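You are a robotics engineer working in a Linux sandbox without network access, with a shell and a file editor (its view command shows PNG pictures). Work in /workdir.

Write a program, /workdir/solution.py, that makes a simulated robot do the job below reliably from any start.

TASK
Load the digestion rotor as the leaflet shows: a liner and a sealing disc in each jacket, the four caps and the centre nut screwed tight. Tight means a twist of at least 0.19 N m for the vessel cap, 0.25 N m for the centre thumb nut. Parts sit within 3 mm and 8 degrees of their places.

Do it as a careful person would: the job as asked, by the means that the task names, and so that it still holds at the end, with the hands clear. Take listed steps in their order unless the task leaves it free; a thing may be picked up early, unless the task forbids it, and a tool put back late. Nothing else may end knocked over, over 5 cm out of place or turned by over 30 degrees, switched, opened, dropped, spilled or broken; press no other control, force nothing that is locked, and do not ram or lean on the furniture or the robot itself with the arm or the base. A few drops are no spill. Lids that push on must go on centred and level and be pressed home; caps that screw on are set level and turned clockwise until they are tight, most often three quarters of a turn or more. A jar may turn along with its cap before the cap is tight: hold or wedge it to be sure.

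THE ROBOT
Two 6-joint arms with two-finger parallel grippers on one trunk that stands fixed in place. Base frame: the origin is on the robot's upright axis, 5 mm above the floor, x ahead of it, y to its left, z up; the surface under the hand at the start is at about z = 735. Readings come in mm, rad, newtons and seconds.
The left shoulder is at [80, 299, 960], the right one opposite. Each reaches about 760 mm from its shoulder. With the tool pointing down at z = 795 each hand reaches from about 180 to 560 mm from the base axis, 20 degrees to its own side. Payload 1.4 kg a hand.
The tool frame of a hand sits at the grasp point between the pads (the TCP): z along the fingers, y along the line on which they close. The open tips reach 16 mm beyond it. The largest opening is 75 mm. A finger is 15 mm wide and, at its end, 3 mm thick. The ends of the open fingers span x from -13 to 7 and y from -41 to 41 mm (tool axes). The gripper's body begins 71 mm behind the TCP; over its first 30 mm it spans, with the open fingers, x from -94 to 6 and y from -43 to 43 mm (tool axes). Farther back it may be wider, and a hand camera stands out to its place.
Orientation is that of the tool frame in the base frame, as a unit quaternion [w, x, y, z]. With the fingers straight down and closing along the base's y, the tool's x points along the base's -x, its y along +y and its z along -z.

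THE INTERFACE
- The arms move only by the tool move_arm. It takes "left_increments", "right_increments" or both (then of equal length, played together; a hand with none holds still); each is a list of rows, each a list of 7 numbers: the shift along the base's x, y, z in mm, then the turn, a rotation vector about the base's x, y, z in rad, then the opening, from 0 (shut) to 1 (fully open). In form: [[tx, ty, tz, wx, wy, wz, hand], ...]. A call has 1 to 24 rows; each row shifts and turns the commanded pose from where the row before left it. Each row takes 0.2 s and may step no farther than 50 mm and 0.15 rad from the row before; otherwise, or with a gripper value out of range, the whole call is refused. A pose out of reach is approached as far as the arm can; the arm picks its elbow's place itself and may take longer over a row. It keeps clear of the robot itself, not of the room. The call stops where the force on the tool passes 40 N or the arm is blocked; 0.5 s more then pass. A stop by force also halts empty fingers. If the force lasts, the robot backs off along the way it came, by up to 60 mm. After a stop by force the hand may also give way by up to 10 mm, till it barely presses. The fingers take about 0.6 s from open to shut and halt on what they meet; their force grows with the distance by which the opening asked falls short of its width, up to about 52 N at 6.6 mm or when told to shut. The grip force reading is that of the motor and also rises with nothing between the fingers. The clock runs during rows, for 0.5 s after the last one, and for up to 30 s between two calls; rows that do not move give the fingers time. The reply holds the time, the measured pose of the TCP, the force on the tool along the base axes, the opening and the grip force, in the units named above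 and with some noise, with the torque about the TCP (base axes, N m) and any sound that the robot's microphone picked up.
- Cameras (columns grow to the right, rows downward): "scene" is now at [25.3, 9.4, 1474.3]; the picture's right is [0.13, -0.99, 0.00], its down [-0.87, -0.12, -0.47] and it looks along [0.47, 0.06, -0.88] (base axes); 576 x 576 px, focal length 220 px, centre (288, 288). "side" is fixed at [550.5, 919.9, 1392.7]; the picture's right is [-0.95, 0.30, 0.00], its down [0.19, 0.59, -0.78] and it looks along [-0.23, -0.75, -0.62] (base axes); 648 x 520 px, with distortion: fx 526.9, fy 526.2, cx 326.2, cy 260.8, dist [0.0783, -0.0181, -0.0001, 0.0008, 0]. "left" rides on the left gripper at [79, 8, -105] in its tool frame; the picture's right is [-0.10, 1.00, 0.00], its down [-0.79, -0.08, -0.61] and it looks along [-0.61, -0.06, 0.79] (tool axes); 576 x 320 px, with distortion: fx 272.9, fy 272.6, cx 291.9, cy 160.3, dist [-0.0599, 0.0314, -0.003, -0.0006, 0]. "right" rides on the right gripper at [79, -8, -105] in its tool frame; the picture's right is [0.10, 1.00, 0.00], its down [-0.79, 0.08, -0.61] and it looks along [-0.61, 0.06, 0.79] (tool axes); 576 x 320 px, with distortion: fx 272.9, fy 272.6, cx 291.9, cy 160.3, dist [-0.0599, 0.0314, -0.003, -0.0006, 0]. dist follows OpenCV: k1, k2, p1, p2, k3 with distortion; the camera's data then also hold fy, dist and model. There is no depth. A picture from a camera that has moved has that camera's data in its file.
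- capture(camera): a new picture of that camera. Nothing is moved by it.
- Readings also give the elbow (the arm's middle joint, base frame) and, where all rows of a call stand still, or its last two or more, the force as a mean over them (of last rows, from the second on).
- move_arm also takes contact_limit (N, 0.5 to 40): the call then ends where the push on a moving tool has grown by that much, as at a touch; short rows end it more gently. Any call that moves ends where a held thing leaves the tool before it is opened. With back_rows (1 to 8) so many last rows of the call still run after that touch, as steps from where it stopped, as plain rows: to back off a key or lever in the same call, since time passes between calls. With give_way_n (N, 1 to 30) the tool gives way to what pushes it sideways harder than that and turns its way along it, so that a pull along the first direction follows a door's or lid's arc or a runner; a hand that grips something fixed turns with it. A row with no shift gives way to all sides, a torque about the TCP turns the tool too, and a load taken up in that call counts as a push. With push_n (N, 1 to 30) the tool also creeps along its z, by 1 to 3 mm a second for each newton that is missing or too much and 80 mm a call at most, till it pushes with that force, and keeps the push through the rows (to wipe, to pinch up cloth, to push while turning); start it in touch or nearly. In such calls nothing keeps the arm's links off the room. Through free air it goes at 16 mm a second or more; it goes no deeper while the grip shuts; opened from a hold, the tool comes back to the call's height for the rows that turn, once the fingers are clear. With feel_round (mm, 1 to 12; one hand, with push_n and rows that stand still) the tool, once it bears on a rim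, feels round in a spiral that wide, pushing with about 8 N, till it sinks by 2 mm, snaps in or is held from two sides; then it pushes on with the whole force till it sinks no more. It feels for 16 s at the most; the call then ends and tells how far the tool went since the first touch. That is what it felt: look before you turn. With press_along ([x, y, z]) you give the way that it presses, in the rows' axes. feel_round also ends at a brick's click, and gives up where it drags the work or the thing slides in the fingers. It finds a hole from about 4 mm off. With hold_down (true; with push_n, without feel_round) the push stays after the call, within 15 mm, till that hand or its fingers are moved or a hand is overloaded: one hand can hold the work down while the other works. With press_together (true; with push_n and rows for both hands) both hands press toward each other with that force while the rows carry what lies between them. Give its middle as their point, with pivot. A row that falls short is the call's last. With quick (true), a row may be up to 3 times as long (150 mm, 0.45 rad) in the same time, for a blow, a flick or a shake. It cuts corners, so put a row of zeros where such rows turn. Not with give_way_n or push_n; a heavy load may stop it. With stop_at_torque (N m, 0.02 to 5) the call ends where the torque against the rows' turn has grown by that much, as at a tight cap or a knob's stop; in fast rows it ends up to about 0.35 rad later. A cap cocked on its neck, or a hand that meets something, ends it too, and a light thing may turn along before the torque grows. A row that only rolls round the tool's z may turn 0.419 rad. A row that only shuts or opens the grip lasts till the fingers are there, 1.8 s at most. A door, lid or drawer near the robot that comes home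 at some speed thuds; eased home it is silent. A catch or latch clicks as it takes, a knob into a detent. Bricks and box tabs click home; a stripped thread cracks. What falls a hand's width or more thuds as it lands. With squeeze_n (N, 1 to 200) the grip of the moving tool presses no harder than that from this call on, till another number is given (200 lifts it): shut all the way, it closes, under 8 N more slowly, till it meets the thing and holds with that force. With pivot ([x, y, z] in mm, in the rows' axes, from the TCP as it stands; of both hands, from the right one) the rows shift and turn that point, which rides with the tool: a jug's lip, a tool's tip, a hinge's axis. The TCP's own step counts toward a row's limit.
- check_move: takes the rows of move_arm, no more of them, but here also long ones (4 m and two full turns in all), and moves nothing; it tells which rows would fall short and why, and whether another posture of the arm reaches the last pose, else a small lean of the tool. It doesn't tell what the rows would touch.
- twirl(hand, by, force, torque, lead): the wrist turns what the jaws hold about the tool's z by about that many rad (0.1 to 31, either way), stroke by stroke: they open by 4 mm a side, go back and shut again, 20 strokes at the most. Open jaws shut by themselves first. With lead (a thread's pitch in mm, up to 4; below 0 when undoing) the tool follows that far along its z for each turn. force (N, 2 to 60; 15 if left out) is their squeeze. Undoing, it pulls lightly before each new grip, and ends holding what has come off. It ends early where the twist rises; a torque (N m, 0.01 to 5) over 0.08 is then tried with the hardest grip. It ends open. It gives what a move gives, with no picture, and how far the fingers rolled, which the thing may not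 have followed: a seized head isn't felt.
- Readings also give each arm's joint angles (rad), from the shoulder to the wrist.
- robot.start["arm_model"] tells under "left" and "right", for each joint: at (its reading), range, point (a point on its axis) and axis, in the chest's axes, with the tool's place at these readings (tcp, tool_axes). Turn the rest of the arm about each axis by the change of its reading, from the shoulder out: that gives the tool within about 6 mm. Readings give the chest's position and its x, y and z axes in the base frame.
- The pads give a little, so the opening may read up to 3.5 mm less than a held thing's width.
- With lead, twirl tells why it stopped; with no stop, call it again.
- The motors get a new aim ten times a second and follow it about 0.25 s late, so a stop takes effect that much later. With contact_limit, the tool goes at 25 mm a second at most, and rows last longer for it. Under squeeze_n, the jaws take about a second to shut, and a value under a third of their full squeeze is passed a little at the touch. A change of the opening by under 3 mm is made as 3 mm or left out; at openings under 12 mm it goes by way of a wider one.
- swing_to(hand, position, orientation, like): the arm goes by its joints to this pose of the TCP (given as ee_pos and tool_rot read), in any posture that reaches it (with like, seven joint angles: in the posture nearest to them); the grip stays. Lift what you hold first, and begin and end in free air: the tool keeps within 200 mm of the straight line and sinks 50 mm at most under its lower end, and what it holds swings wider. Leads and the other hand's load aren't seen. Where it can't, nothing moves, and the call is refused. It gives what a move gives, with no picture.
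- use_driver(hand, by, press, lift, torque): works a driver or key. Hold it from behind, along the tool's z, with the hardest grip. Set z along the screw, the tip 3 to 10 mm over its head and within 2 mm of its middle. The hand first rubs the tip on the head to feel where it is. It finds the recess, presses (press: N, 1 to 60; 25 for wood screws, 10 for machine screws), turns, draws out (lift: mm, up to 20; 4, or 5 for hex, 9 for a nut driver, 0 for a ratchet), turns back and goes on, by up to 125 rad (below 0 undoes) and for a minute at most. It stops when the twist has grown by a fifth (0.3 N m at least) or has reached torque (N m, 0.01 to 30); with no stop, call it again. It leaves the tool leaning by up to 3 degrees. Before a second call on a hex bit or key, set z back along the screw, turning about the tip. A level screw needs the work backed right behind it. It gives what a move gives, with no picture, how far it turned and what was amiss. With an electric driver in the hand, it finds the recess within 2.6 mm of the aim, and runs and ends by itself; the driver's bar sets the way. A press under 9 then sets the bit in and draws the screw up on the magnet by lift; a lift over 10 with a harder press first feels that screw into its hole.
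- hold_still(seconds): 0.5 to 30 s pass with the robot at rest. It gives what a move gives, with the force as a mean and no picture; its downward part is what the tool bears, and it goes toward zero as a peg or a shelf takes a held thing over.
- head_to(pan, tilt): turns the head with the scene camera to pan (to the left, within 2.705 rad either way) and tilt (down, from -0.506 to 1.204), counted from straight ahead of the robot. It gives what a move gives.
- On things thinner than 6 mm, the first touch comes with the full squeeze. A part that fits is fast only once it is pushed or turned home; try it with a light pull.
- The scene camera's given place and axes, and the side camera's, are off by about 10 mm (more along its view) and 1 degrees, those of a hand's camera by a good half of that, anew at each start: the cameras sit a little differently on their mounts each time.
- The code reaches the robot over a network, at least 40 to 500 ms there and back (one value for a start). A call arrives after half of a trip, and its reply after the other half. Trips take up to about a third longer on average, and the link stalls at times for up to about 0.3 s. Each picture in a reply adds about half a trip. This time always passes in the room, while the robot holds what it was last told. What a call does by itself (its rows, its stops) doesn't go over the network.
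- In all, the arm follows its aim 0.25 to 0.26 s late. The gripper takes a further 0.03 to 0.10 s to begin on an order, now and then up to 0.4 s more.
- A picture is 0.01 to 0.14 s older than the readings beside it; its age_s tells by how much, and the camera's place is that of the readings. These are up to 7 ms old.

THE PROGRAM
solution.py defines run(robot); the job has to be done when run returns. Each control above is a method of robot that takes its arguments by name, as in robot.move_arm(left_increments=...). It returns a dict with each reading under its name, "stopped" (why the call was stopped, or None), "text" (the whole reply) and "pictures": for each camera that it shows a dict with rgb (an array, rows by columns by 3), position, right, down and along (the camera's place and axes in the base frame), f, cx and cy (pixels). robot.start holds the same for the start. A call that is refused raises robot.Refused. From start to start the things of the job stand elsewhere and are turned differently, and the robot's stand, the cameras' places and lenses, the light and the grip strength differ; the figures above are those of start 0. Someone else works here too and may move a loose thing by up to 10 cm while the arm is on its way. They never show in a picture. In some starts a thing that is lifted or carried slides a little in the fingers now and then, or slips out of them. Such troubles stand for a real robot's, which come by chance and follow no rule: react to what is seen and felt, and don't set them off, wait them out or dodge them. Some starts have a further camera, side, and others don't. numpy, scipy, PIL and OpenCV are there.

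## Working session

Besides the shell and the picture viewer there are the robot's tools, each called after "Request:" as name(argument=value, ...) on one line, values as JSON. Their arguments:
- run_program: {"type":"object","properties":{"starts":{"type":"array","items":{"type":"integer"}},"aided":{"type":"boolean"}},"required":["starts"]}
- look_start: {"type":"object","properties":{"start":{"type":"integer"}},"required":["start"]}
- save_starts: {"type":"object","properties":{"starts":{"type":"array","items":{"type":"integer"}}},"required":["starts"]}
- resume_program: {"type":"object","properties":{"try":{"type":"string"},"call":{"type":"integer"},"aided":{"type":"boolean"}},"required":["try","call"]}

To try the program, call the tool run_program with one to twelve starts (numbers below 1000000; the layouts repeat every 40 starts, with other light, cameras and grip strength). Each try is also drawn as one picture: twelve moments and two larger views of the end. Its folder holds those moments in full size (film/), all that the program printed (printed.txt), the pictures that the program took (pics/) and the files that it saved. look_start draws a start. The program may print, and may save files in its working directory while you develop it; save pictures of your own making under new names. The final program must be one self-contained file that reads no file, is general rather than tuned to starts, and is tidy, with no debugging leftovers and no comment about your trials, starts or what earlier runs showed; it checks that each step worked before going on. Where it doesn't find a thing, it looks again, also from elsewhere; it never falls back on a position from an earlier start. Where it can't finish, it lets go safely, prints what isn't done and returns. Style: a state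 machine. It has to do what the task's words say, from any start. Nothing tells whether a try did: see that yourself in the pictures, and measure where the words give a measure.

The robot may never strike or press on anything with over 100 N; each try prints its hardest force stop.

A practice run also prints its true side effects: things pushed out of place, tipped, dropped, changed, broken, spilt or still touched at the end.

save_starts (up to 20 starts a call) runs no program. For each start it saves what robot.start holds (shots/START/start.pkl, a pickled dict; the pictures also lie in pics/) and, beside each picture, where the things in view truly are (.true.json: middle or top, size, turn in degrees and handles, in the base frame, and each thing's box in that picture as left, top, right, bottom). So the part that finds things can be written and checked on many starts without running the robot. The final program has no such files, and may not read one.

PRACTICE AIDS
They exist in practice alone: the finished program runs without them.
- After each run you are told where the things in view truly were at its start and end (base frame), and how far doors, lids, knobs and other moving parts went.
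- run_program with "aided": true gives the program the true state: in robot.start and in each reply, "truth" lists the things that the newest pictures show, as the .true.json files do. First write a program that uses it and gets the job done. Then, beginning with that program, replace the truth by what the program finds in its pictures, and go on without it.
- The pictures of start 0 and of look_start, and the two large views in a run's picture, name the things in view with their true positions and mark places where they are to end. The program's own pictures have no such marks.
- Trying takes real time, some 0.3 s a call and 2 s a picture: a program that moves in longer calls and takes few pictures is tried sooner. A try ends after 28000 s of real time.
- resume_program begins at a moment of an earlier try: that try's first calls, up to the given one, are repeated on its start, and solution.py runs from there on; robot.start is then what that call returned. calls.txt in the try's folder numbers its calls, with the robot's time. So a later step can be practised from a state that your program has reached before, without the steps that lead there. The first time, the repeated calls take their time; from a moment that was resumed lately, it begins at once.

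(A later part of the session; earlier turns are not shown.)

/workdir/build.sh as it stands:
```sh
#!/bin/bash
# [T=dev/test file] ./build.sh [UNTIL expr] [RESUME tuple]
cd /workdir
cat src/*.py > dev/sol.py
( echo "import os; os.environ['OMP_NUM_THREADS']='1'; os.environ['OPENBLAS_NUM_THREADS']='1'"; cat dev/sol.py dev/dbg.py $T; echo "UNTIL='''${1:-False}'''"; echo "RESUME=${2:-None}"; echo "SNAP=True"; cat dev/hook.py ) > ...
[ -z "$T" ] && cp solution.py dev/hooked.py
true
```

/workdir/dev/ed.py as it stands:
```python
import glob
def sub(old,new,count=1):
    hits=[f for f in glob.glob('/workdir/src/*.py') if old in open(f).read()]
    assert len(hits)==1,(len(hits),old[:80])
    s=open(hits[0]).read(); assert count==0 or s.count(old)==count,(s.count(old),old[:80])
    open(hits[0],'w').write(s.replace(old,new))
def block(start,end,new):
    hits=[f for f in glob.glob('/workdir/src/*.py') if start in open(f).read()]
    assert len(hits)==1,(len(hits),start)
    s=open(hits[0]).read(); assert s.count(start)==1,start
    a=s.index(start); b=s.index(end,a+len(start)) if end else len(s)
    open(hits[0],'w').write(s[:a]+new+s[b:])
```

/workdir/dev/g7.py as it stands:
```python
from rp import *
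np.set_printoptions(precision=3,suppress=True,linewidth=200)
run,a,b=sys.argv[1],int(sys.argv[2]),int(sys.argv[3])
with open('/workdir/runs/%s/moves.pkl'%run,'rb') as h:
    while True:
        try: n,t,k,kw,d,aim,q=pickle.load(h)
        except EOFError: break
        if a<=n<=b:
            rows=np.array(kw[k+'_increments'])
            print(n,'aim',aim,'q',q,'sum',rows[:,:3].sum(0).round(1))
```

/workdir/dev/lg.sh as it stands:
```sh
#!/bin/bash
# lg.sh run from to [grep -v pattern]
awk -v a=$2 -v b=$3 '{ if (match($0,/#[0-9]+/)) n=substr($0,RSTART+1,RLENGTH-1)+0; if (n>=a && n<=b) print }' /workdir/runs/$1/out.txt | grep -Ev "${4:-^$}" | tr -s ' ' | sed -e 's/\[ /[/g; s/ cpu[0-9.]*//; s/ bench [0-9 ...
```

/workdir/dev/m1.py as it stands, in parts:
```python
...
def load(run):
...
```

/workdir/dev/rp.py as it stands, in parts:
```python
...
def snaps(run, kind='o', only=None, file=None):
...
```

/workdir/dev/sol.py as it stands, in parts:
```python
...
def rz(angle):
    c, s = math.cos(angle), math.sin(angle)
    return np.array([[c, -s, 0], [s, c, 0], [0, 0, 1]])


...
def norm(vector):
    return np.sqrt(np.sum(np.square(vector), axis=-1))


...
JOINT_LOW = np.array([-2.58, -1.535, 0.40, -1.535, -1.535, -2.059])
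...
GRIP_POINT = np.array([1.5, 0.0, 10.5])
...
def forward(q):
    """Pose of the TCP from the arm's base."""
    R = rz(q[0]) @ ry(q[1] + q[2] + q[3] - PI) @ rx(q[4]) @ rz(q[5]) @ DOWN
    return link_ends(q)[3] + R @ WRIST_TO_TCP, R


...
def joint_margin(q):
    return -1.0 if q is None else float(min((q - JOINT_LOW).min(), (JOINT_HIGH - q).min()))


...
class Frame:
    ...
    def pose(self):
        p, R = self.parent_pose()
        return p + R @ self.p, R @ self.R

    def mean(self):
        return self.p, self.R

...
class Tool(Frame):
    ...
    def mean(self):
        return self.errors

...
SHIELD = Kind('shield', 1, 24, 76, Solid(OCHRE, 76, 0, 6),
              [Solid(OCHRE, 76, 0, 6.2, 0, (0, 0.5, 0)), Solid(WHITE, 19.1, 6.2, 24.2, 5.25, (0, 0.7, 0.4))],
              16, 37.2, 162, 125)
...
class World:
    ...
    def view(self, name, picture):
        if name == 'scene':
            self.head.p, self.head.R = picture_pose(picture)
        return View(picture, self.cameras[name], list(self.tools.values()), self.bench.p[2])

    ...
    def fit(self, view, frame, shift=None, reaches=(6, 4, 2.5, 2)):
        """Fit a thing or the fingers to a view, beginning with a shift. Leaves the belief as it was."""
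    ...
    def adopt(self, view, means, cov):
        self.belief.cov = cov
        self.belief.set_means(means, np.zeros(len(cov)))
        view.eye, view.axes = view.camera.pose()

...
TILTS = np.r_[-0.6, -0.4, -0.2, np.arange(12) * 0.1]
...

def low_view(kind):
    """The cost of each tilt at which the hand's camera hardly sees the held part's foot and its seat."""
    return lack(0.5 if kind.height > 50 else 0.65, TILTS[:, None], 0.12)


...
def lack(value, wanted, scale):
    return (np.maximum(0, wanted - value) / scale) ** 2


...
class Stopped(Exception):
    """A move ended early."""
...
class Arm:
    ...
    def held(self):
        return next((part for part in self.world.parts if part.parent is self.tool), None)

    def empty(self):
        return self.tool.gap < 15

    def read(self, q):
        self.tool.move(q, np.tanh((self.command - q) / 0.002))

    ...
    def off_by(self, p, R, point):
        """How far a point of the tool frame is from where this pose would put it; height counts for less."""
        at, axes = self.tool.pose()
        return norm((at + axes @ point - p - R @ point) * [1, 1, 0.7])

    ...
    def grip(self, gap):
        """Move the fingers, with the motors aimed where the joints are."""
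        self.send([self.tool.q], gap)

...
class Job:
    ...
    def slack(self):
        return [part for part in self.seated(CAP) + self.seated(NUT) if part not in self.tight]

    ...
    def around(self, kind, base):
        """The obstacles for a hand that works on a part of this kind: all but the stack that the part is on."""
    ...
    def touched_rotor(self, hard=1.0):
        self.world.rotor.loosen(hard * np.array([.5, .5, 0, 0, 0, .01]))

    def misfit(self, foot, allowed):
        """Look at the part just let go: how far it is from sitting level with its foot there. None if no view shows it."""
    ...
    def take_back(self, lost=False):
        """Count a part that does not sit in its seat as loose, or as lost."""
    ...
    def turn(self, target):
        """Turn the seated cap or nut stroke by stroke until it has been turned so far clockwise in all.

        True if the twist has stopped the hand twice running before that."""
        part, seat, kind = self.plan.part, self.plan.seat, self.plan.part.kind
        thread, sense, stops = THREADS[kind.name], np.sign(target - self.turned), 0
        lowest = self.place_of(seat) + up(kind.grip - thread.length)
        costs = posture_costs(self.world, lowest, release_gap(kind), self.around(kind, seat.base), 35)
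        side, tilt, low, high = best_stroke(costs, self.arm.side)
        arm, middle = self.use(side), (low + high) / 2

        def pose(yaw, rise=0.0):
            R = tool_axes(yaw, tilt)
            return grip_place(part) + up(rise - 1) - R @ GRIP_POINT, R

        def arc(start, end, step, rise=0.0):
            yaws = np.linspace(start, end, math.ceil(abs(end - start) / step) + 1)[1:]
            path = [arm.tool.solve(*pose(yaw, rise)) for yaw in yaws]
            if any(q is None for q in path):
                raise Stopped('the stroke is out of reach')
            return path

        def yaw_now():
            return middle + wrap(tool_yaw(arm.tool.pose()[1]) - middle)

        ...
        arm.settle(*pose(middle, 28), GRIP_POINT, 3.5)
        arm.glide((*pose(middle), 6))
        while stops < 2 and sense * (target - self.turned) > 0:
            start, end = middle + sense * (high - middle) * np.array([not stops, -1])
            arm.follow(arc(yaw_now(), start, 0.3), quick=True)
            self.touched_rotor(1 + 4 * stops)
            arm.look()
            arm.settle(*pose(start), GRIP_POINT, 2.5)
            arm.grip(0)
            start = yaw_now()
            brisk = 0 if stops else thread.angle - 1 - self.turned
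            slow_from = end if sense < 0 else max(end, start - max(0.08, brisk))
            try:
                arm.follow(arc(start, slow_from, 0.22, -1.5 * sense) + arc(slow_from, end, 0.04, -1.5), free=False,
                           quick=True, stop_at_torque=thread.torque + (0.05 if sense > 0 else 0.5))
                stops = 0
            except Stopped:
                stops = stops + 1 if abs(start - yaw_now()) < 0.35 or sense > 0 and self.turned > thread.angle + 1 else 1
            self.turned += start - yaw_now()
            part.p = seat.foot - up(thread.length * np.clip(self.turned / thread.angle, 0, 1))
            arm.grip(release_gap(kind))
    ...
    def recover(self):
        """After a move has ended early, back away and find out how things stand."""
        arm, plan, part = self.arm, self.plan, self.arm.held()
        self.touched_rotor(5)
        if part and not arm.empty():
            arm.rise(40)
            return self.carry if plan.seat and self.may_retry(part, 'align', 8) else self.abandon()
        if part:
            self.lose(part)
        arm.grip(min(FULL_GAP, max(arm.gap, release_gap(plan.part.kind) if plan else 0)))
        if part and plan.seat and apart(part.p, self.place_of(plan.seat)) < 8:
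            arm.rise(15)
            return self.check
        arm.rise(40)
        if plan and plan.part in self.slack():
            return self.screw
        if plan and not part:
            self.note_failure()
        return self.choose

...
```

View /workdir/v/a.png

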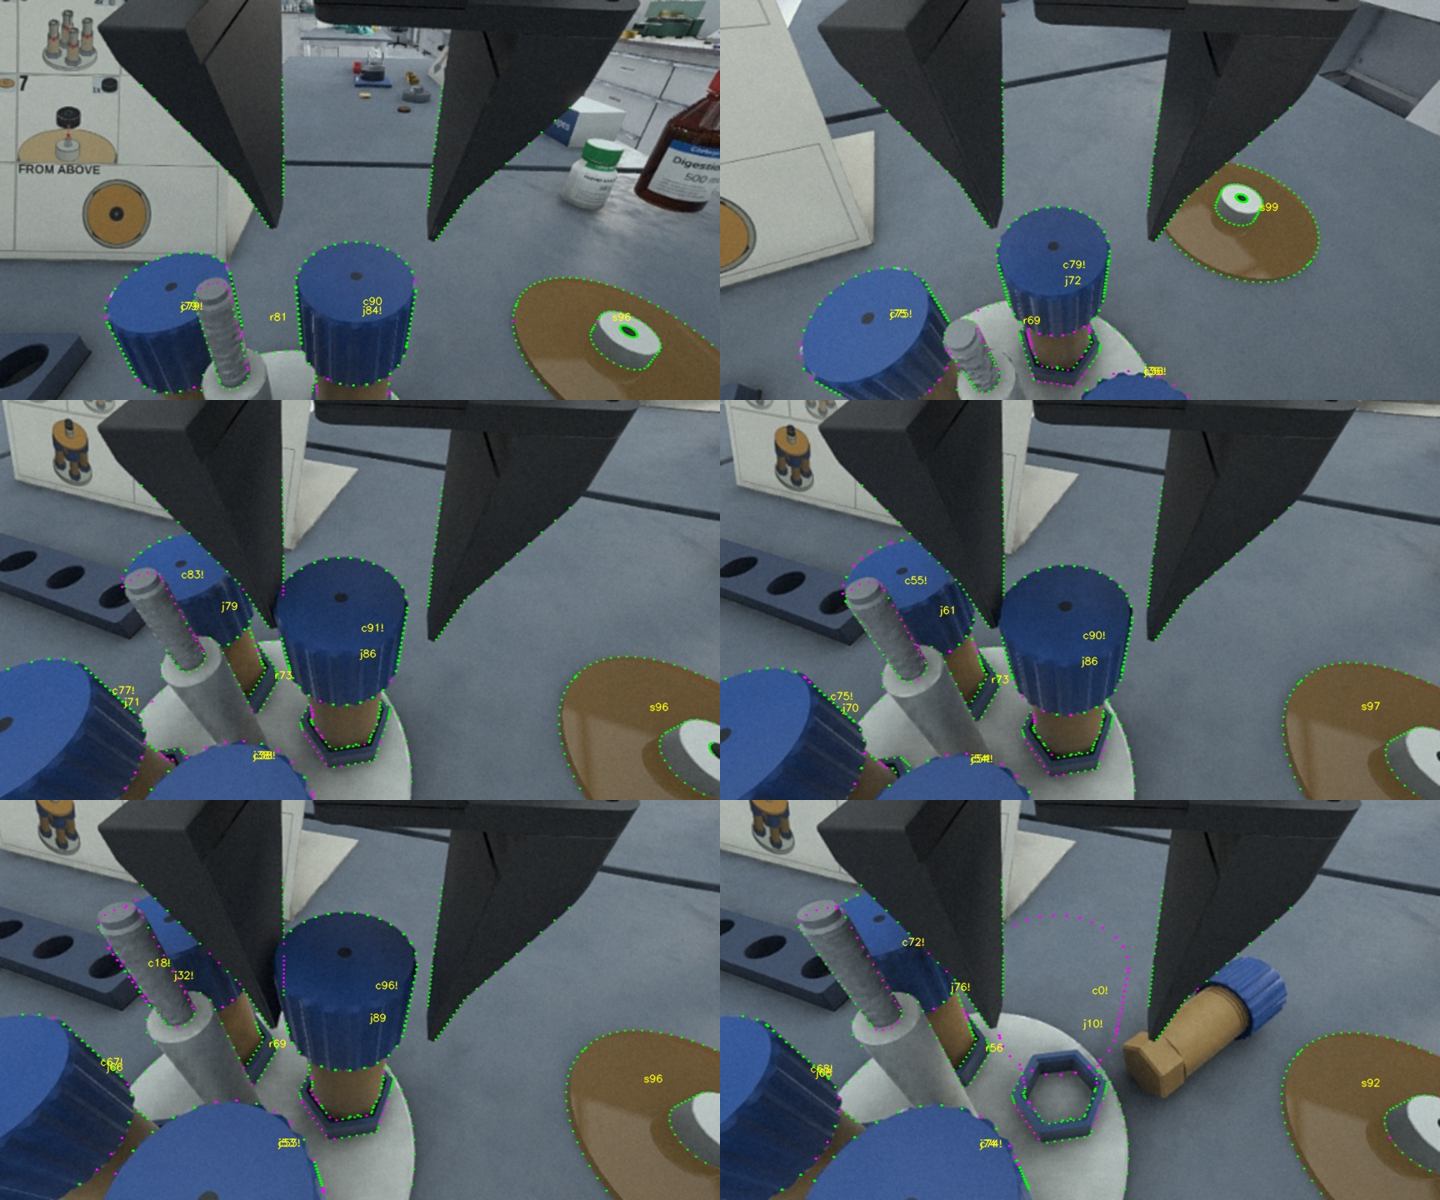

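```bash
cd /workdir/dev && grep -E " look (right|left)" ../runs/047_start244/out.txt | awk 'NR%6==0' | tr -s ' ' | cut -c1-100 | head -34; cat > g8.py <<'EOF'
from rp import *
np.set_printoptions(precision=1,suppress=True,linewidth=200)
for n,j,(name,pic,a,k,tr) in snaps('047_start244','o',[609,622,624]):
    W=j.world; T=W.tools[name]; B=W.belief
    print(n,'errors',(T.errors*1e3).round(1).tolist(),'cam',W.cameras[name].p, 'base',T.parent.p)
    print('   sd',(np.sqrt(np.diag(B.cov)[T.slot])*1e3).round(1))
    sh=[t for t in W.parts if t.kind is SHIELD][0]
    v=W.view(name,pic)
    print('   plain',W.fit(v,W.rotor).support, W.fit(v,sh).support)
    rest=slice(T.slot.stop-6,T.slot.stop); B.cov[rest,rest]+=np.eye(6)*0.02**2
    for t in (W.rotor,sh,W.rotor):
        f=W.fit(v,t,None,(12,9,6,4,2.5,2)); W.adopt(v,f.means,f.cov); print('   loose',t.kind.name,round(f.support,2),T.errors[3]*1e3,W.rotor.p,sh.p)
EOF
python g8.py
```

```text
 #25 look right cpu0.1 bench 739.7 rotor [444.1 -4.9] -1.723 j96 j98 d86 d93 l89 l99
 #50 look left cpu0.1 bench 742.1 rotor [445.1 -6.4] -1.727 j98 j83 d73 l100
 #70 look left cpu0.2 bench 741.9 rotor [445. -6.] -1.725 r90 s93 j77 j94 c100 d76 d79 l81
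 #93 look left cpu0.2 bench 740.9 rotor [446.5 -4.2] -1.715 r80 j91 j92 j96 d95 l83
 #122 look left cpu0.2 bench 740.5 rotor [446. -5.4] -1.725 r80 s87 j84 j92 c99 c100 d77 n87
 #143 look right cpu0.2 bench 741.6 rotor [446.8 -5.7] -1.723 r67 s96 j92 j88 !l[608. 51.]
 #169 look left cpu0.2 bench 741.5 rotor [446.3 -5.6] -1.725 r91 j89 j94 j92 c100 d85 l87 l91
 #190 look left cpu0.2 bench 741.9 rotor [445.6 -5.7] -1.728 r83 j85 j82 d73 d66 l88 l98
 #215 look left cpu0.1 bench 741.9 rotor [446.1 -5.8] -1.727 d74 d84 l100
 #235 look left cpu0.2 bench 741.6 rotor [447.3 -4.8] -1.732 r85 s90 j83 j100 l98 l81
 #254 look right cpu0.2 bench 741.6 rotor [445.8 -5.8] -1.730 r91 j79 j91 d84 d81 l97
 #276 look right cpu0.1 bench 742.2 rotor [446.1 -6.6] -1.726 r94 s89 c77 d81
 #300 look right cpu0.2 bench 742.5 rotor [447.3 -5. ] -1.723 r85 j96 j98 d90 d82 d77
 #324 look left cpu0.2 bench 742.7 rotor [446.2 -5.7] -1.721 r84 j92 j76 j91 d76 d80
 #345 look left cpu0.2 bench 742.9 rotor [446. -5.6] -1.724 r84 s100 j94 j94 c100 d91
 #368 look left cpu0.3 bench 743.1 rotor [446.3 -6.3] -1.726 r89 s99 j91 j87 j93 c73
 #391 look left cpu0.4 bench 743.1 rotor [445.4 -4.2] -1.732 r70 j79 j67 j67 j82
 #423 look left cpu0.3 bench 743.0 rotor [445.9 -7. ] -1.736 r79 s87 j97 j83 c75
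 #445 look right cpu0.2 bench 743.1 rotor [445.3 -6.5] -1.740 r77 j52 j92 j89
 #473 look right cpu0.4 bench 743.1 rotor [444.7 -7.2] -1.730 r71 j94 j71 j58 j67
 #499 look right cpu0.2 bench 743.2 rotor [447. -6.3] -1.719 r70 j90 j80 c96
 #525 look right cpu0.3 bench 743.2 rotor [452.2 -3.5] -1.726 r66 j72 j68
 #558 look right cpu0.3 bench 743.1 rotor [454.8 -3. ] -1.724 r73 j75 j83
 #590 look right cpu0.3 bench 743.1 rotor [449. -4.2] -1.721 r71 j88 j93 j81
 #612 look right cpu0.2 bench 743.1 rotor [446.2 -6.7] -1.734 r72 s98 j88 j68 c95
 #640 look right cpu0.3 bench 743.1 rotor [458.2 -0.2] -1.726 r65 s97 j65 j50 j89 !j[-39. 39.]
 #670 look right cpu0.5 bench 743.1 rotor [453.1 -2.3] -1.739 s98 j82 !r[453. -2.] !j[39. 39.]
 #702 look right cpu0.4 bench 743.1 rotor [445. -6.7] -1.731 r64 j91 j96 j98 !j[39. 39.]
 #730 look right cpu0.4 bench 743.0 rotor [445.2 -6.8] -1.733 r63 j95 j95 j97 !j[39. 39.]
 #765 look right cpu0.5 bench 743.0 rotor [450.3 -4.3] -1.735 s97 j83 !r[450. -4.] !j[39. 39.]
 #794 look right cpu0.5 bench 743.1 rotor [449.7 -4.5] -1.735 s97 j79 !r[450. -5.] !j[39. 39.]
 #825 look right cpu0.5 bench 743.1 rotor [449.1 -4.8] -1.737 s96 j84 !r[449. -5.] !j[39. 39.]
 #858 look right cpu0.5 bench 743.2 rotor [449.1 -4.9] -1.739 s96 j83 !r[449. -5.] !j[39. 39.]
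 #889 look right cpu0.4 bench 743.2 rotor [449.2 -4.9] -1.738 s96 j84 !r[449. -5.] !j[39. 39.]
609 errors [[-20.6, 1.7, -18.4, 116.2, -19.3, 28.0], [0.0, 0.1, 0.7, 2.6, 4.2, 0.0], [-2.4, -1.7, -0.0, 0.5, -0.4, -0.2], [-0.0, 0.8, -0.3, -3.8, -0.5, -1.2]] cam [ 73.1  -9.1 -94.8] base [  69.6 -295.8  954.1]
   sd [4.4 2.8 2.7 1.6 1.  1.4 0.  0.1 0.4 0.4 0.8 0.  0.2 0.1 0.1 0.2 0.2 0.3 0.8 0.7 1.  1.5 1.6 1.9]
   plain 0.700859011124572 0.9951576909004655
   loose rotor 0.74 [-3.   3.5 -4.3 -4.5  8.   7.6] [446.3  -6.2   0. ] [ 503.6 -265.8   -0.3]
   loose shield 0.98 [ -1.4   6.8 -11.8   4.    3.8   2.3] [446.3  -6.1   0. ] [ 503.6 -265.6   -0.3]
   loose rotor 0.73 [ -1.5   6.9 -11.9   3.9   4.1   2.4] [446.3  -6.1   0. ] [ 503.6 -265.5   -0.3]
622 errors [[-20.6, 1.6, -18.4, 116.2, -19.1, 28.1], [0.0, 0.1, 0.7, 2.6, 4.4, 0.0], [-2.5, -1.7, -0.0, 0.5, -0.5, -0.3], [-0.0, 1.0, -0.1, -3.5, 1.3, -0.7]] cam [ 73.1  -9.1 -94.8] base [  69.6 -295.8  954.1]
   sd [4.4 2.8 2.7 1.6 1.  1.4 0.  0.1 0.4 0.4 0.8 0.  0.1 0.1 0.1 0.2 0.2 0.3 0.8 0.8 1.  1.8 1.7 2.1]
   plain 0.7561273527866146 0.9610283370166832
   loose rotor 0.75 [ 0.3  3.4 -6.  -1.8  5.7  2.1] [446.3  -6.7   0. ] [ 503.2 -266.1   -0.3]
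   loose shield 0.96 [ 1.2  3.7 -6.9 -0.1  3.5  0.3] [446.2  -6.6   0. ] [ 503.2 -266.2   -0.3]
   loose rotor 0.77 [ 1.   4.  -7.7  0.4  3.9  0.6] [446.2  -6.7   0. ] [ 503.2 -266.2   -0.3]
624 errors [[-20.6, 1.7, -18.3, 116.1, -19.1, 28.1], [0.0, 0.1, 0.7, 2.6, 4.4, 0.0], [-2.4, -1.6, -0.0, 0.4, -0.4, -0.3], [0.2, 0.4, -0.4, -3.0, 1.4, -0.4]] cam [ 73.1  -9.1 -94.8] base [  69.7 -295.8  954.1]
   sd [4.4 2.8 2.7 1.6 1.  1.4 0.  0.1 0.4 0.4 0.8 0.  0.1 0.1 0.1 0.2 0.2 0.3 0.9 0.9 1.1 2.2 2.2 2.3]
   plain 0.10331645718127708 0.9558791168655916
   loose rotor 0.69 [ -3.7 -26.   42.3   2.1   6.6  -8.5] [446.6  -7.1   0. ] [ 503.3 -266.3   -0.3]
   loose shield 1.0 [ -4.1 -28.2  47.5  -3.8   7.5  -3.7] [446.8  -7.1   0. ] [ 503.3 -266.4   -0.3]
   loose rotor 0.71 [ -3.6 -32.9  56.1  -9.5   6.4  -4.9] [446.9  -7.    0. ] [ 503.4 -266.5   -0.3]
```

```bash
cd /workdir/dev && cat > g9.py <<'EOF'
from rp import *
np.set_printoptions(precision=2,suppress=True,linewidth=200)
rows=[]
for f in sorted(glob.glob('/workdir/runs/04[3-7]*/moves.pkl')):
    last=None; ms=[]
    with open(f,'rb') as h:
        while True:
            try: ms.append(pickle.load(h))
            except EOFError: break
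    for a,b in zip(ms,ms[1:]):
        if 'stop_at_torque' in b[3] and 'stop_at_torque' not in a[3]:
            qa,qb=a[6],b[6]
            rows.append((f.split('/')[-2],a[0],a[5][2],b[5][2],(forward(qa)[0]-forward(a[5])[0])[2],forward(qb)[0][2]-forward(qa)[0][2],norm((forward(qb)[0]-forward(b[5])[0])[:2]) if not b[4]['stopped'] and len(b[3][b[2]+'_increments'])<24 else 0,joint_margin(a[5])))
A=np.array([r[2:] for r in rows])
print(len(A)); print(np.percentile(A,[0,1,5,25,50,75,95,99,100],axis=0))
for lo,hi in ((0,.45),(.45,.55),(.55,.65),(.65,.8),(.8,1),(1,3)):
    m=(A[:,0]>=lo)&(A[:,0]<hi); print(lo,hi,m.sum(),'sunk',np.percentile(A[m,2],[0,5,50]),'lift',np.percentile(A[m,3],[50,95,100]),'side',np.percentile(A[m,4],[50,95,100]))
print(Counter(r[0] for r in rows if min(r[2:4])<0.6))
print([r[:2] for r in rows if r[5]>6])
EOF
python g9.py
```

```text
2542
[[  0.31   0.65 -27.56 -16.65   0.    -0.09]
 [  0.63   0.69  -3.6  -12.63   0.     0.03]
 [  0.72   0.74  -2.32  -8.27   0.     0.09]
 [  0.87   0.87  -0.69  -2.26   0.4    0.2 ]
 [  1.03   1.03   0.6   -0.93   1.1    0.32]
 [  1.37   1.35   1.83   0.18   1.87   0.44]
 [  1.97   1.89   3.59   4.86   3.37   0.93]
 [  2.36   2.01   4.9   11.19   5.59   1.18]
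 [  2.77   2.05   9.25  22.04  10.22   1.32]]
0 0.45 4 sunk [-27.56 -25.07  -8.01] lift [ 4.15 19.38 22.04] side [ 8.72 10.05 10.22]
0.45 0.55 11 sunk [-4.19 -4.19 -0.53] lift [2.99 4.06 4.34] side [8.2  8.65 8.77]
0.55 0.65 25 sunk [-2.88 -1.32  2.65] lift [-2.12 -0.77  1.55] side [4.92 6.54 7.37]
0.65 0.8 323 sunk [-5.99 -2.24  1.25] lift [-1.47  1.44  7.51] side [1.26 3.31 5.6 ]
0.8 1 776 sunk [-5.   -2.07  0.9 ] lift [-0.92  5.51 11.9 ] side [1.03 3.12 5.33]
1 3 1403 sunk [-6.27 -2.4   0.28] lift [-0.7   5.25 20.05] side [1.06 3.22 5.64]
Counter({'043_start164': 12, '047_start244': 3})
[('043_start167', 340), ('043_start167', 345), ('043_start167', 350), ('043_start167', 355), ('043_start167', 360), ('043_start167', 365), ('043_start171', 559), ('043_start171', 565), ('043_start171', 570), ('043_start171', 581), ('043_start171', 586), ('043_start171', 596), ('045_start217', 698), ('045_start222', 398), ('046_start177', 1158), ('046_start224', 398), ('046_start224', 605), ('046_start224', 611), ('046_start224', 616), ('046_start224', 621), ('046_start224', 627), ('046_start224', 632), ('046_start224', 637), ('046_start224', 642), ('046_start224', 647), ('046_start224', 652), ('046_start224', 657), ('046_start224', 662), ('046_start225', 516), ('046_start225', 522), ('046_start225', 528), ('046_start225', 533), ('046_start225', 540), ('046_start225', 546), ('046_start225', 552), ('046_start225', 558), ('046_start225', 565), ('046_start225', 571), ('046_start225', 577), ('046_start225', 584), ('046_start225', 590), ('046_start225', 633), ('046_start225', 639), ('046_start225', 646), ('046_start225', 651), ('046_start225', 657), ('046_start225', 663), ('046_start225', 669), ('046_start225', 675), ('046_start225', 681), ('046_start225', 687), ('046_start225', 693), ('046_start225',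 699), ('046_start225', 705), ('046_start225', 711), ('046_start225', 716), ('046_start225', 722), ('046_start225', 728), ('046_start225', 735), ('046_start225', 741), ('046_start225', 747), ('046_start225', 753), ('046_start225', 759), ('046_start225', 765), ('046_start225', 771), ('046_start229', 491), ('046_start229', 496), ('046_start229', 501), ('046_start229', 506), ('046_start229', 511), ('046_start229', 516), ('046_start229', 521), ('046_start229', 526), ('046_start229', 531), ('046_start229', 536), ('046_start229', 541), ('046_start229', 546), ('046_start229', 551), ('046_start57', 771), ('047_start137', 784), ('047_start177', 585), ('047_start233', 519), ('047_start235', 424), ('047_start244', 641), ('047_start257', 782), ('047_start57', 669)]
```

```bash
cd /workdir/dev && cat > e.py <<'EOF'
from ed import *
sub("self.around(kind, seat.base), 35)","self.around(kind, seat.base), 45)")
sub("if any(q is None for q in path):","if any(q is None or q[2] < JOINT_LOW[2] + 0.12 for q in path):")
sub("""            arm.grip(0)
            start = yaw_now()
""","""            arm.grip(0)
            if arm.off_by(*pose(start), GRIP_POINT) > 10:
                raise Stopped('the fingers have shut in the wrong place')
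            start = yaw_now()
""")
sub("""        arm, plan, part = self.arm, self.plan, self.arm.held()
        self.touched_rotor(5)
        if part and not arm.empty():
""","""        arm, plan, part, empty = self.arm, self.plan, self.arm.held(), self.arm.empty()
        self.touched_rotor(5)
        if part and not empty:
""")
sub("""        if plan and plan.part in self.slack():
            return self.screw
""","""        if plan and plan.part in self.slack():
            return self.take_back(lost=True) if empty and self.misfit(plan.part.p, math.inf) is None else self.screw
""")
sub("low_view","poor_view",3)
sub("""    return lack(0.5 if kind.height > 50 else 0.65, TILTS[:, None], 0.12)
""","""    return lack(0.5 if kind.height > 50 else 0.65, TILTS[:, None], 0.12) + lack(TILTS[:, None], -0.2, 0.12)
""")
EOF
python e.py; cd ..; ./build.sh "spy.n>2500"; dev/lg.sh 047_start233 348 420 "move" | cut -c1-130 | head -70
```

```text
 #348 look scene rotor [527.7 -40.2] -1.612 r86 s98 j93 j82 j81 c99 c100 c99 c100 n100
== #348 t593 w662 approach sealing disc 11 [652.6 -93.3 749.3] right cost 4.1 tilt 0.70 yaw 1.05 
 #353 look right rotor [538.6 -45.1] -1.617 r72 d84 !j[39. 40.]
== #353 t609 w673 grasp sealing disc 11 [662.7 -99.3 749.3] right cost 4.1 tilt 0.70 yaw 1.05 
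 #355 look right rotor [542.9 -46.8] -1.624 r86 d68
== #357 t615 w678 carry sealing disc 11 [661.9 -97.7 754.8] right cost 4.1 tilt 0.70 yaw 1.05 
== #358 t618 w682 align sealing disc 11 [578.9 -92.6 877.8] right cost 4.1 tilt 0.70 yaw 0.92 
 #359 look right rotor [525.8 -37.7] -1.606 r85 j89 j93 j84 j93 d82
 held [-4.7 0.1 -3.7] lean 0.7 sup 0.83
== #359 t618 w684 carry sealing disc 11 [581.1 -92.7 881.1] right cost 4.1 tilt 0.70 yaw 0.92 
== #360 t620 w686 align sealing disc 11 [563. -82.4 876.2] right cost 4.1 tilt 0.70 yaw 0.92 
 #361 look right rotor [525.6 -38.5] -1.606 r85 j97 j92 j77 j93 d76
 held [-4.9 0.1 -3.5] lean 0.7 sup 0.76
 #364 look right rotor [525.8 -38.2] -1.606 r79 j92 j86 j70 j85 d84
 held [-4.7 0.1 -3.7] lean 0.2 sup 0.85
 #367 look right rotor [526. -37.8] -1.607 r76 j93 j80 j63 j85 d84
 held [-4.5 0.1 -3.9] lean 0.3 sup 0.85
== #367 t626 w696 insert sealing disc 11 [564.5 -78.7 861.7] right cost 4.1 tilt 0.70 yaw 0.92 
== #369 t630 w704 align sealing disc 11 [565.3 -76.1 861.6] right cost 4.1 tilt 0.70 yaw 0.92 
 #370 look right rotor [525.6 -37.1] -1.605 r75 j93 j81 j61 j87 d88
 held [-4.4 0.1 -4.1] lean 0.2 sup 0.88
 #374 look right rotor [525.6 -36.7] -1.605 r76 j91 j84 j61 j91 d83
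 held [-4.4 0.1 -4.1] lean 0.3 sup 0.84
== #374 t634 w710 insert sealing disc 11 [564.2 -77.9 861. ] right cost 4.1 tilt 0.70 yaw 0.92 
== #376 t639 w717 align sealing disc 11 [566.7 -77.7 862.2] right cost 4.1 tilt 0.70 yaw 0.92 
 #377 look right rotor [526.5 -38. ] -1.607 r76 j88 j80 j61 j88 d79
 held [-4.4 0.1 -4.1] lean 0.7 sup 0.80
 #380 look right rotor [526.4 -38.2] -1.607 r75 j93 j85 j67 j87 d87
 held [-4.3 0.1 -4.2] lean 0.2 sup 0.87
== #380 t642 w723 insert sealing disc 11 [564.6 -79.6 861.1] right cost 4.1 tilt 0.70 yaw 0.92 
== #382 t646 w730 align sealing disc 11 [568.4 -81.6 863.6] right cost 4.1 tilt 0.70 yaw 0.92 
 #383 look right rotor [526.8 -38.7] -1.607 r76 j93 j85 j65 j88 d83
 held [-4.5 0.1 -4. ] lean 0.4 sup 0.84
 #388 look right rotor [525.5 -37.6] -1.603 r73 j94 j81 j68 j93 d84
 held [-4.5 0.1 -3.8] lean 0.4 sup 0.84
 #391 look right rotor [525.8 -37.6] -1.606 r76 j92 j77 j66 j92 d73
 held [-4.6 0.1 -3.8] lean 0.5 sup 0.73
 #393 look right rotor [526.5 -38.1] -1.606 r76 j97 j82 j62 j89 d73
 held [-4.5 0.1 -3.9] lean 0.4 sup 0.73
== #395 t658 w749 insert sealing disc 11 [565.9 -76.8 861.8] right cost 4.1 tilt 0.70 yaw 0.92 
== #397 t662 w756 align sealing disc 11 [574.2 -76.5 862.5] right cost 4.1 tilt 0.70 yaw 0.92 
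 #398 look right rotor [526. -37.4] -1.606 r76 j89 j75 j72 j89 d83
 held [-4.6 0.1 -3.8] lean 1.8 sup 0.83
 #401 look right rotor [526. -37.6] -1.608 r76 j96 j78 j65 j91 d75
 held [-4.5 0.1 -3.9] lean 0.2 sup 0.76
 #404 look right rotor [525.8 -37.5] -1.607 r72 j100 j72 j64 j85 d79
 held [-4.4 0.1 -4. ] lean 0.2 sup 0.80
== #404 t668 w766 insert sealing disc 11 [561.5 -78.7 860.7] right cost 4.1 tilt 0.70 yaw 0.92 
== #406 t672 w773 align sealing disc 11 [567.1 -75.5 866.1] right cost 4.1 tilt 0.70 yaw 0.92 
 #407 look right rotor [525.3 -36.6] -1.605 r78 j98 j80 j68 j92 d82
 held [-4.6 0.1 -3.8] lean 1.4 sup 0.83
 #411 look right rotor [525.9 -37.5] -1.606 r76 j93 j83 j64 j87 d83
 held [-4.5 0.1 -3.9] lean 0.0 sup 0.83
 #414 look right rotor [526. -37.6] -1.606 r76 j93 j79 j68 j89 d66
 held [-4.4 0.1 -4. ] lean 0.5 sup 0.67
 #417 look right rotor [526.4 -38.5] -1.607 r75 j93 j80 j64 j88 d81
 held [-4.3 0.1 -4.2] lean 0.3 sup 0.82
== #417 t682 w788 insert sealing disc 11 [566.3 -80.4 860.7] right cost 4.1 tilt 0.70 yaw 0.92 
== #419 t686 w796 align sealing disc 11 [573.8 -82.1 863.1] right cost 4.1 tilt 0.70 yaw 0.92 
 #420 look right rotor [526.6 -38.9] -1.606 r78 j92 j77 j70 j89 d79
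 held [-4.6 0.1 -3.8] lean 1.4 sup 0.79Traceback (most recent call last):
  File "/workdir/dev/e.py", line 23, in <module>
    sub("low_view","poor_view",3)
    ~~~^^^^^^^^^^^^^^^^^^^^^^^^^^
  File "/workdir/dev/ed.py", line 4, in sub
    assert len(hits)==1,(len(hits),old[:80])
           ^^^^^^^^^^^^
AssertionError: (2, 'low_view')
```

```bash
cd /workdir/dev && sed -i 's/low_view/poor_view/g' ../src/*.py && cat > e.py <<'EOF'
from ed import *
sub("""    return lack(0.5 if kind.height > 50 else 0.65, TILTS[:, None], 0.12)
""","""    return lack(0.5 if kind.height > 50 else 0.65, TILTS[:, None], 0.12) + lack(TILTS[:, None], -0.2, 0.12)
""")
EOF
python e.py; cd ..; ./build.sh "spy.n>2500"; cd dev; python g7.py 047_start233 351 358; ./lg.sh 047_start233 351 358; cat > g10.py <<'EOF'
from rp import *
import re
np.set_printoptions(precision=2,suppress=True,linewidth=200)
rows=[]
for f in sorted(glob.glob('/workdir/runs/04[5-7]*/moves.pkl')):
    ms={}
    with open(f,'rb') as h:
        while True:
            try: m=pickle.load(h); ms[m[0]]=m
            except EOFError: break
    txt=open(f.replace('moves.pkl','out.txt')).read()
    L=[(int(m.group(1)),m.group(2),float(m.group(3)),float(m.group(4))) for m in re.finditer(r'#(\d+) look (\w+) [^\n]*rotor \[ *([-\d.]+) +([-\d.]+) *\] [-\d.]+ r\d',txt)]
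    P=np.array([l[2:] for l in L]); med=ndimage.median_filter(P,size=(41,1),mode='nearest')
    for l,d in zip(L,P-med):
        if l[1]=='scene' or l[0]<40: continue
        k=max(n for n in ms if n<l[0] and ms[n][2]==l[1]); q=ms[k][6]
        rows.append((f.split('/')[-2],l[0],l[1],q,d@rz(q[0])[:2,:2]))
Q=np.array([r[3] for r in rows]); D=np.array([r[4] for r in rows])
for j in range(6):
    e=np.percentile(Q[:,j],[0,1,3,10,30,70,90,97,99,100])
    print(j,[ '%.2f:%.1f/%.1f'%(lo,D[m,0].mean(),norm(D[m]).mean()) for lo,hi in zip(e,e[1:]) for m in [(Q[:,j]>=lo)&(Q[:,j]<=hi)]])
seen=set()
for r in sorted(rows,key=lambda r:-norm(r[4]))[:150]:
    if (r[0],r[1]//60) not in seen: seen.add((r[0],r[1]//60)); print(*r)
EOF
python g10.py | head -50
```

```text
351 aim [0.255 1.251 0.575 0.702 0.505 0.652] q [0.165 1.146 0.651 0.747 0.466 0.592] sum [ 430.6  368.3 -208.8]
352 aim [0.255 1.251 0.575 0.702 0.505 0.652] q [0.254 1.255 0.558 0.704 0.508 0.646] sum [ -3.9  60.1 -28.5]
354 aim [0.235 1.385 0.466 0.677 0.51  0.668] q [0.237 1.412 0.438 0.684 0.512 0.661] sum [  9.4 -14.6 -46.8]
356 aim [0.235 1.385 0.466 0.677 0.51  0.668] q [0.238 1.411 0.432 0.686 0.512 0.661] sum [1.8 3.5 6.5]
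357 aim [0.238 1.41  0.408 0.712 0.512 0.661] q [0.239 1.401 0.428 0.705 0.512 0.661] sum [ 0.9  0.9 11.2]
358 aim [0.313 0.717 1.258 0.471 0.401 0.474] q [0.308 0.707 1.274 0.469 0.41  0.48 ] sum [-85.2  12.3 127.2]
 #351 move r n24 t608 p [657. -147.1 859. ] e [3.6 -60.5 29.8] [-89 -105 76 45 -40 -60] F [-14 -2 -2] Tz -0.1 gap 51.3
 #352 move r n3 t609 p [655.7 -85.7 832.7] e [2.4 0.9 3.6] [-1 4 -17 1 3 -7] F [-6 -3 0] Tz 0.06 gap 51.3
 #353 look right rotor [538.6 -45.1] -1.617 r72 d84 !j[39. 40.]
== #353 t609 w673 grasp sealing disc 11 [662.7 -99.3 749.3] right cost 4.1 tilt 0.70 yaw 1.05 
 #354 move r n5 t612 p [665.3 -94. 781.4] e [-1.1 1.7 -7.7] [2 27 -28 7 2 -7] F [9 2 2] Tz -0.17 gap 51.0
 #355 look right rotor [542.9 -46.8] -1.624 r86 d68
 #356 move r n2 t614 p [666.2 -93.3 784. ] e [-0.2 2.3 -5. ] [3 26 -34 10 2 -7] F [7 1 0] Tz -0.08 gap 32.0
 #357 move r n2 t615 p [664.7 -93.3 789.5] e [-1.6 0.1 -1.2] [1 -9 20 -7 0 0] F [5 1 0] Tz -0.01 gap 32.0
== #357 t615 w678 carry sealing disc 11 [661.9 -97.7 754.8] right cost 4.1 tilt 0.70 yaw 1.05 
 #358 move r n10 t618 p [578.7 -84.9 912.5] e [-2.4 -2.6 -0.2] [-5 -10 17 -2 9 6] F [9 2 0] Tz 0.09 gap 32.0
== #358 t618 w682 align sealing disc 11 [578.9 -92.6 877.8] right cost 4.1 tilt 0.70 yaw 0.92 
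0 ['-1.15:-0.4/0.9', '-0.95:-0.5/0.9', '-0.90:-0.4/0.9', '-0.69:-0.2/0.7', '-0.42:-0.1/0.8', '0.43:0.1/1.3', '0.69:0.1/0.8', '0.89:-0.2/0.7', '1.05:-0.1/0.7']
1 ['-0.38:-0.1/0.4', '-0.19:-0.0/0.4', '-0.02:0.0/0.6', '0.21:-0.1/0.7', '0.47:-0.3/0.8', '0.84:0.0/0.9', '0.98:0.1/1.5', '1.06:1.0/2.4', '1.11:1.2/2.9']
2 ['0.35:2.9/4.4', '0.64:1.4/2.5', '0.72:0.3/1.3', '0.81:-0.1/0.9', '1.01:-0.3/0.8', '1.68:-0.1/0.7', '2.15:0.0/0.6', '2.45:0.0/0.5', '2.59:-0.2/0.4']
3 ['-0.63:-0.0/0.7', '-0.37:0.0/0.8', '-0.17:-0.0/0.7', '0.20:-0.0/0.7', '0.70:0.1/0.9', '1.06:-0.3/1.1', '1.27:-0.7/1.2', '1.34:-0.2/1.1', '1.37:0.5/1.4']
4 ['-0.80:-0.1/0.9', '-0.55:-0.3/0.7', '-0.39:-0.0/0.9', '-0.16:0.2/0.7', '-0.01:-0.1/0.7', '0.24:0.0/1.2', '0.82:-1.2/1.7', '1.03:-0.2/0.8', '1.11:-0.5/0.8']
5 ['-1.87:-0.2/0.4', '-1.32:0.0/0.7', '-1.03:0.1/1.0', '-0.35:0.1/0.7', '-0.03:0.1/0.7', '0.89:-0.2/1.1', '1.62:-1.1/1.7', '1.96:-0.5/0.9', '1.99:-0.4/0.8']
047_start233 355 right [0.24 1.41 0.44 0.68 0.51 0.66] [ 13.84 -11.27]
047_start233 106 right [ 0.46  1.17  0.41  1.23 -0.28 -0.82] [  9.43 -12.89]
047_start233 121 right [ 0.44  1.11  0.56  1.1  -0.28 -0.83] [ 7.77 -8.63]
047_start244 640 right [ 0.54  1.22  0.37  1.4  -0.01 -0.42] [10.86 -0.51]
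047_start233 656 right [0.46 1.09 0.62 0.88 0.41 0.62] [ 6.3  -5.99]
047_start233 661 right [0.46 1.07 0.65 0.86 0.41 0.61] [ 6.39 -5.82]
045_start222 466 right [0.58 0.98 0.75 1.15 0.26 0.93] [ 7.58 -1.4 ]
045_start222 481 right [0.58 0.98 0.77 1.13 0.26 0.93] [ 7.42 -1.64]
047_start235 544 right [-0.    0.5   1.78  0.33  0.02  0.06] [-5.59 -4.41]
047_start244 537 right [0.63 1.05 0.65 1.05 0.32 0.75] [ 6.76 -1.61]
047_start244 553 right [0.63 1.06 0.64 1.06 0.32 0.76] [ 6.55 -2.05]
047_start233 589 right [0.46 1.06 0.65 0.87 0.41 0.61] [ 4.59 -4.72]
047_start177 197 left [-0.2   1.08  0.9   0.95 -0.61  1.78] [4.93 3.93]
047_start235 146 right [ 0.43  1.    0.75  0.97 -0.05 -0.16] [ 5.91 -1.27]
047_start235 473 right [0.38 0.99 0.71 1.06 0.34 0.94] [5.68 0.21]
045_start220 345 left [-0.65  0.66  1.34  0.39  0.03 -0.  ] [-5.44 -0.09]
047_start235 483 right [0.38 1.   0.7  1.06 0.34 0.94] [ 5.37 -0.3 ]
047_start235 638 right [ 0.27  0.98  0.62  1.33 -0.17 -1.1 ] [ 5.28 -0.43]
047_start242 474 left [-0.92  0.98  0.89  1.23  0.88  1.56] [-4.05  2.6 ]
047_start235 180 right [ 0.44  0.86  0.78  0.97 -0.06 -0.1 ] [ 4.39 -1.71]
047_start235 854 right [0.4  0.53 1.29 0.8  0.02 0.05] [-3.95 -1.92]
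047_start244 663 right [ 0.55  0.91  0.92  1.04 -0.03 -0.3 ] [4.23 1.16]
047_start242 484 left [-0.92  0.99  0.89  1.24  0.88  1.57] [-3.83  1.91]
047_start233 889 right [0.32 0.63 1.42 0.35 0.5  0.52] [-1.2   4.07]
045_start222 551 left [-0.91  0.8   1.2   1.15  0.82  1.64] [-2.5  -3.38]
047_start235 418 right [0.11 0.68 1.43 1.13 0.91 1.91] [-3.34 -2.05]
047_start234 481 right [0.22 0.8  1.25 1.27 0.94 1.88] [-3.77 -0.79]
047_start244 740 right [0.43 0.48 1.62 0.44 0.55 0.67] [-3.76 -0.05]
047_start236 473 right [0.86 1.1  0.51 0.81 0.09 0.01] [3.61 0.86]
047_start234 476 right [0.22 0.8  1.25 1.28 0.94 1.88] [-3.57 -0.83]
045_start214 473 right [0.65 1.05 0.8  1.14 0.91 1.42] [-2.94 -2.03]
047_start233 513 right [0.26 0.94 0.99 1.31 0.92 1.78] [-3.33  1.1 ]
045_start220 743 right [ 0.71  0.87  0.86  1.06 -0.37 -0.84] [-0.08 -3.48]
045_start218 465 left [-0.65  0.5   1.76  0.91  0.89  1.59] [-2.47  2.27]
045_start212 339 right [0.52 1.07 0.78 1.26 0.91 1.58] [-2.83 -1.72]
047_start257 686 right [0.7  0.99 0.88 1.2  0.84 1.44] [ 0.57 -3.21]
046_start229 360 right [0.51 0.93 1.05 1.35 0.9  1.85] [-3.15  0.72]
046_start229 612 left [-0.77  0.66  1.48  1.22  0.81  1.75] [-3.18 -0.17]
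047_start137 859 left [-0.47  0.85  0.91  1.29 -0.   -0.22] [1.86 2.52]
045_start222 644 right [0.5  0.83 1.04 1.07 0.02 0.12] [2.57 1.79]
```

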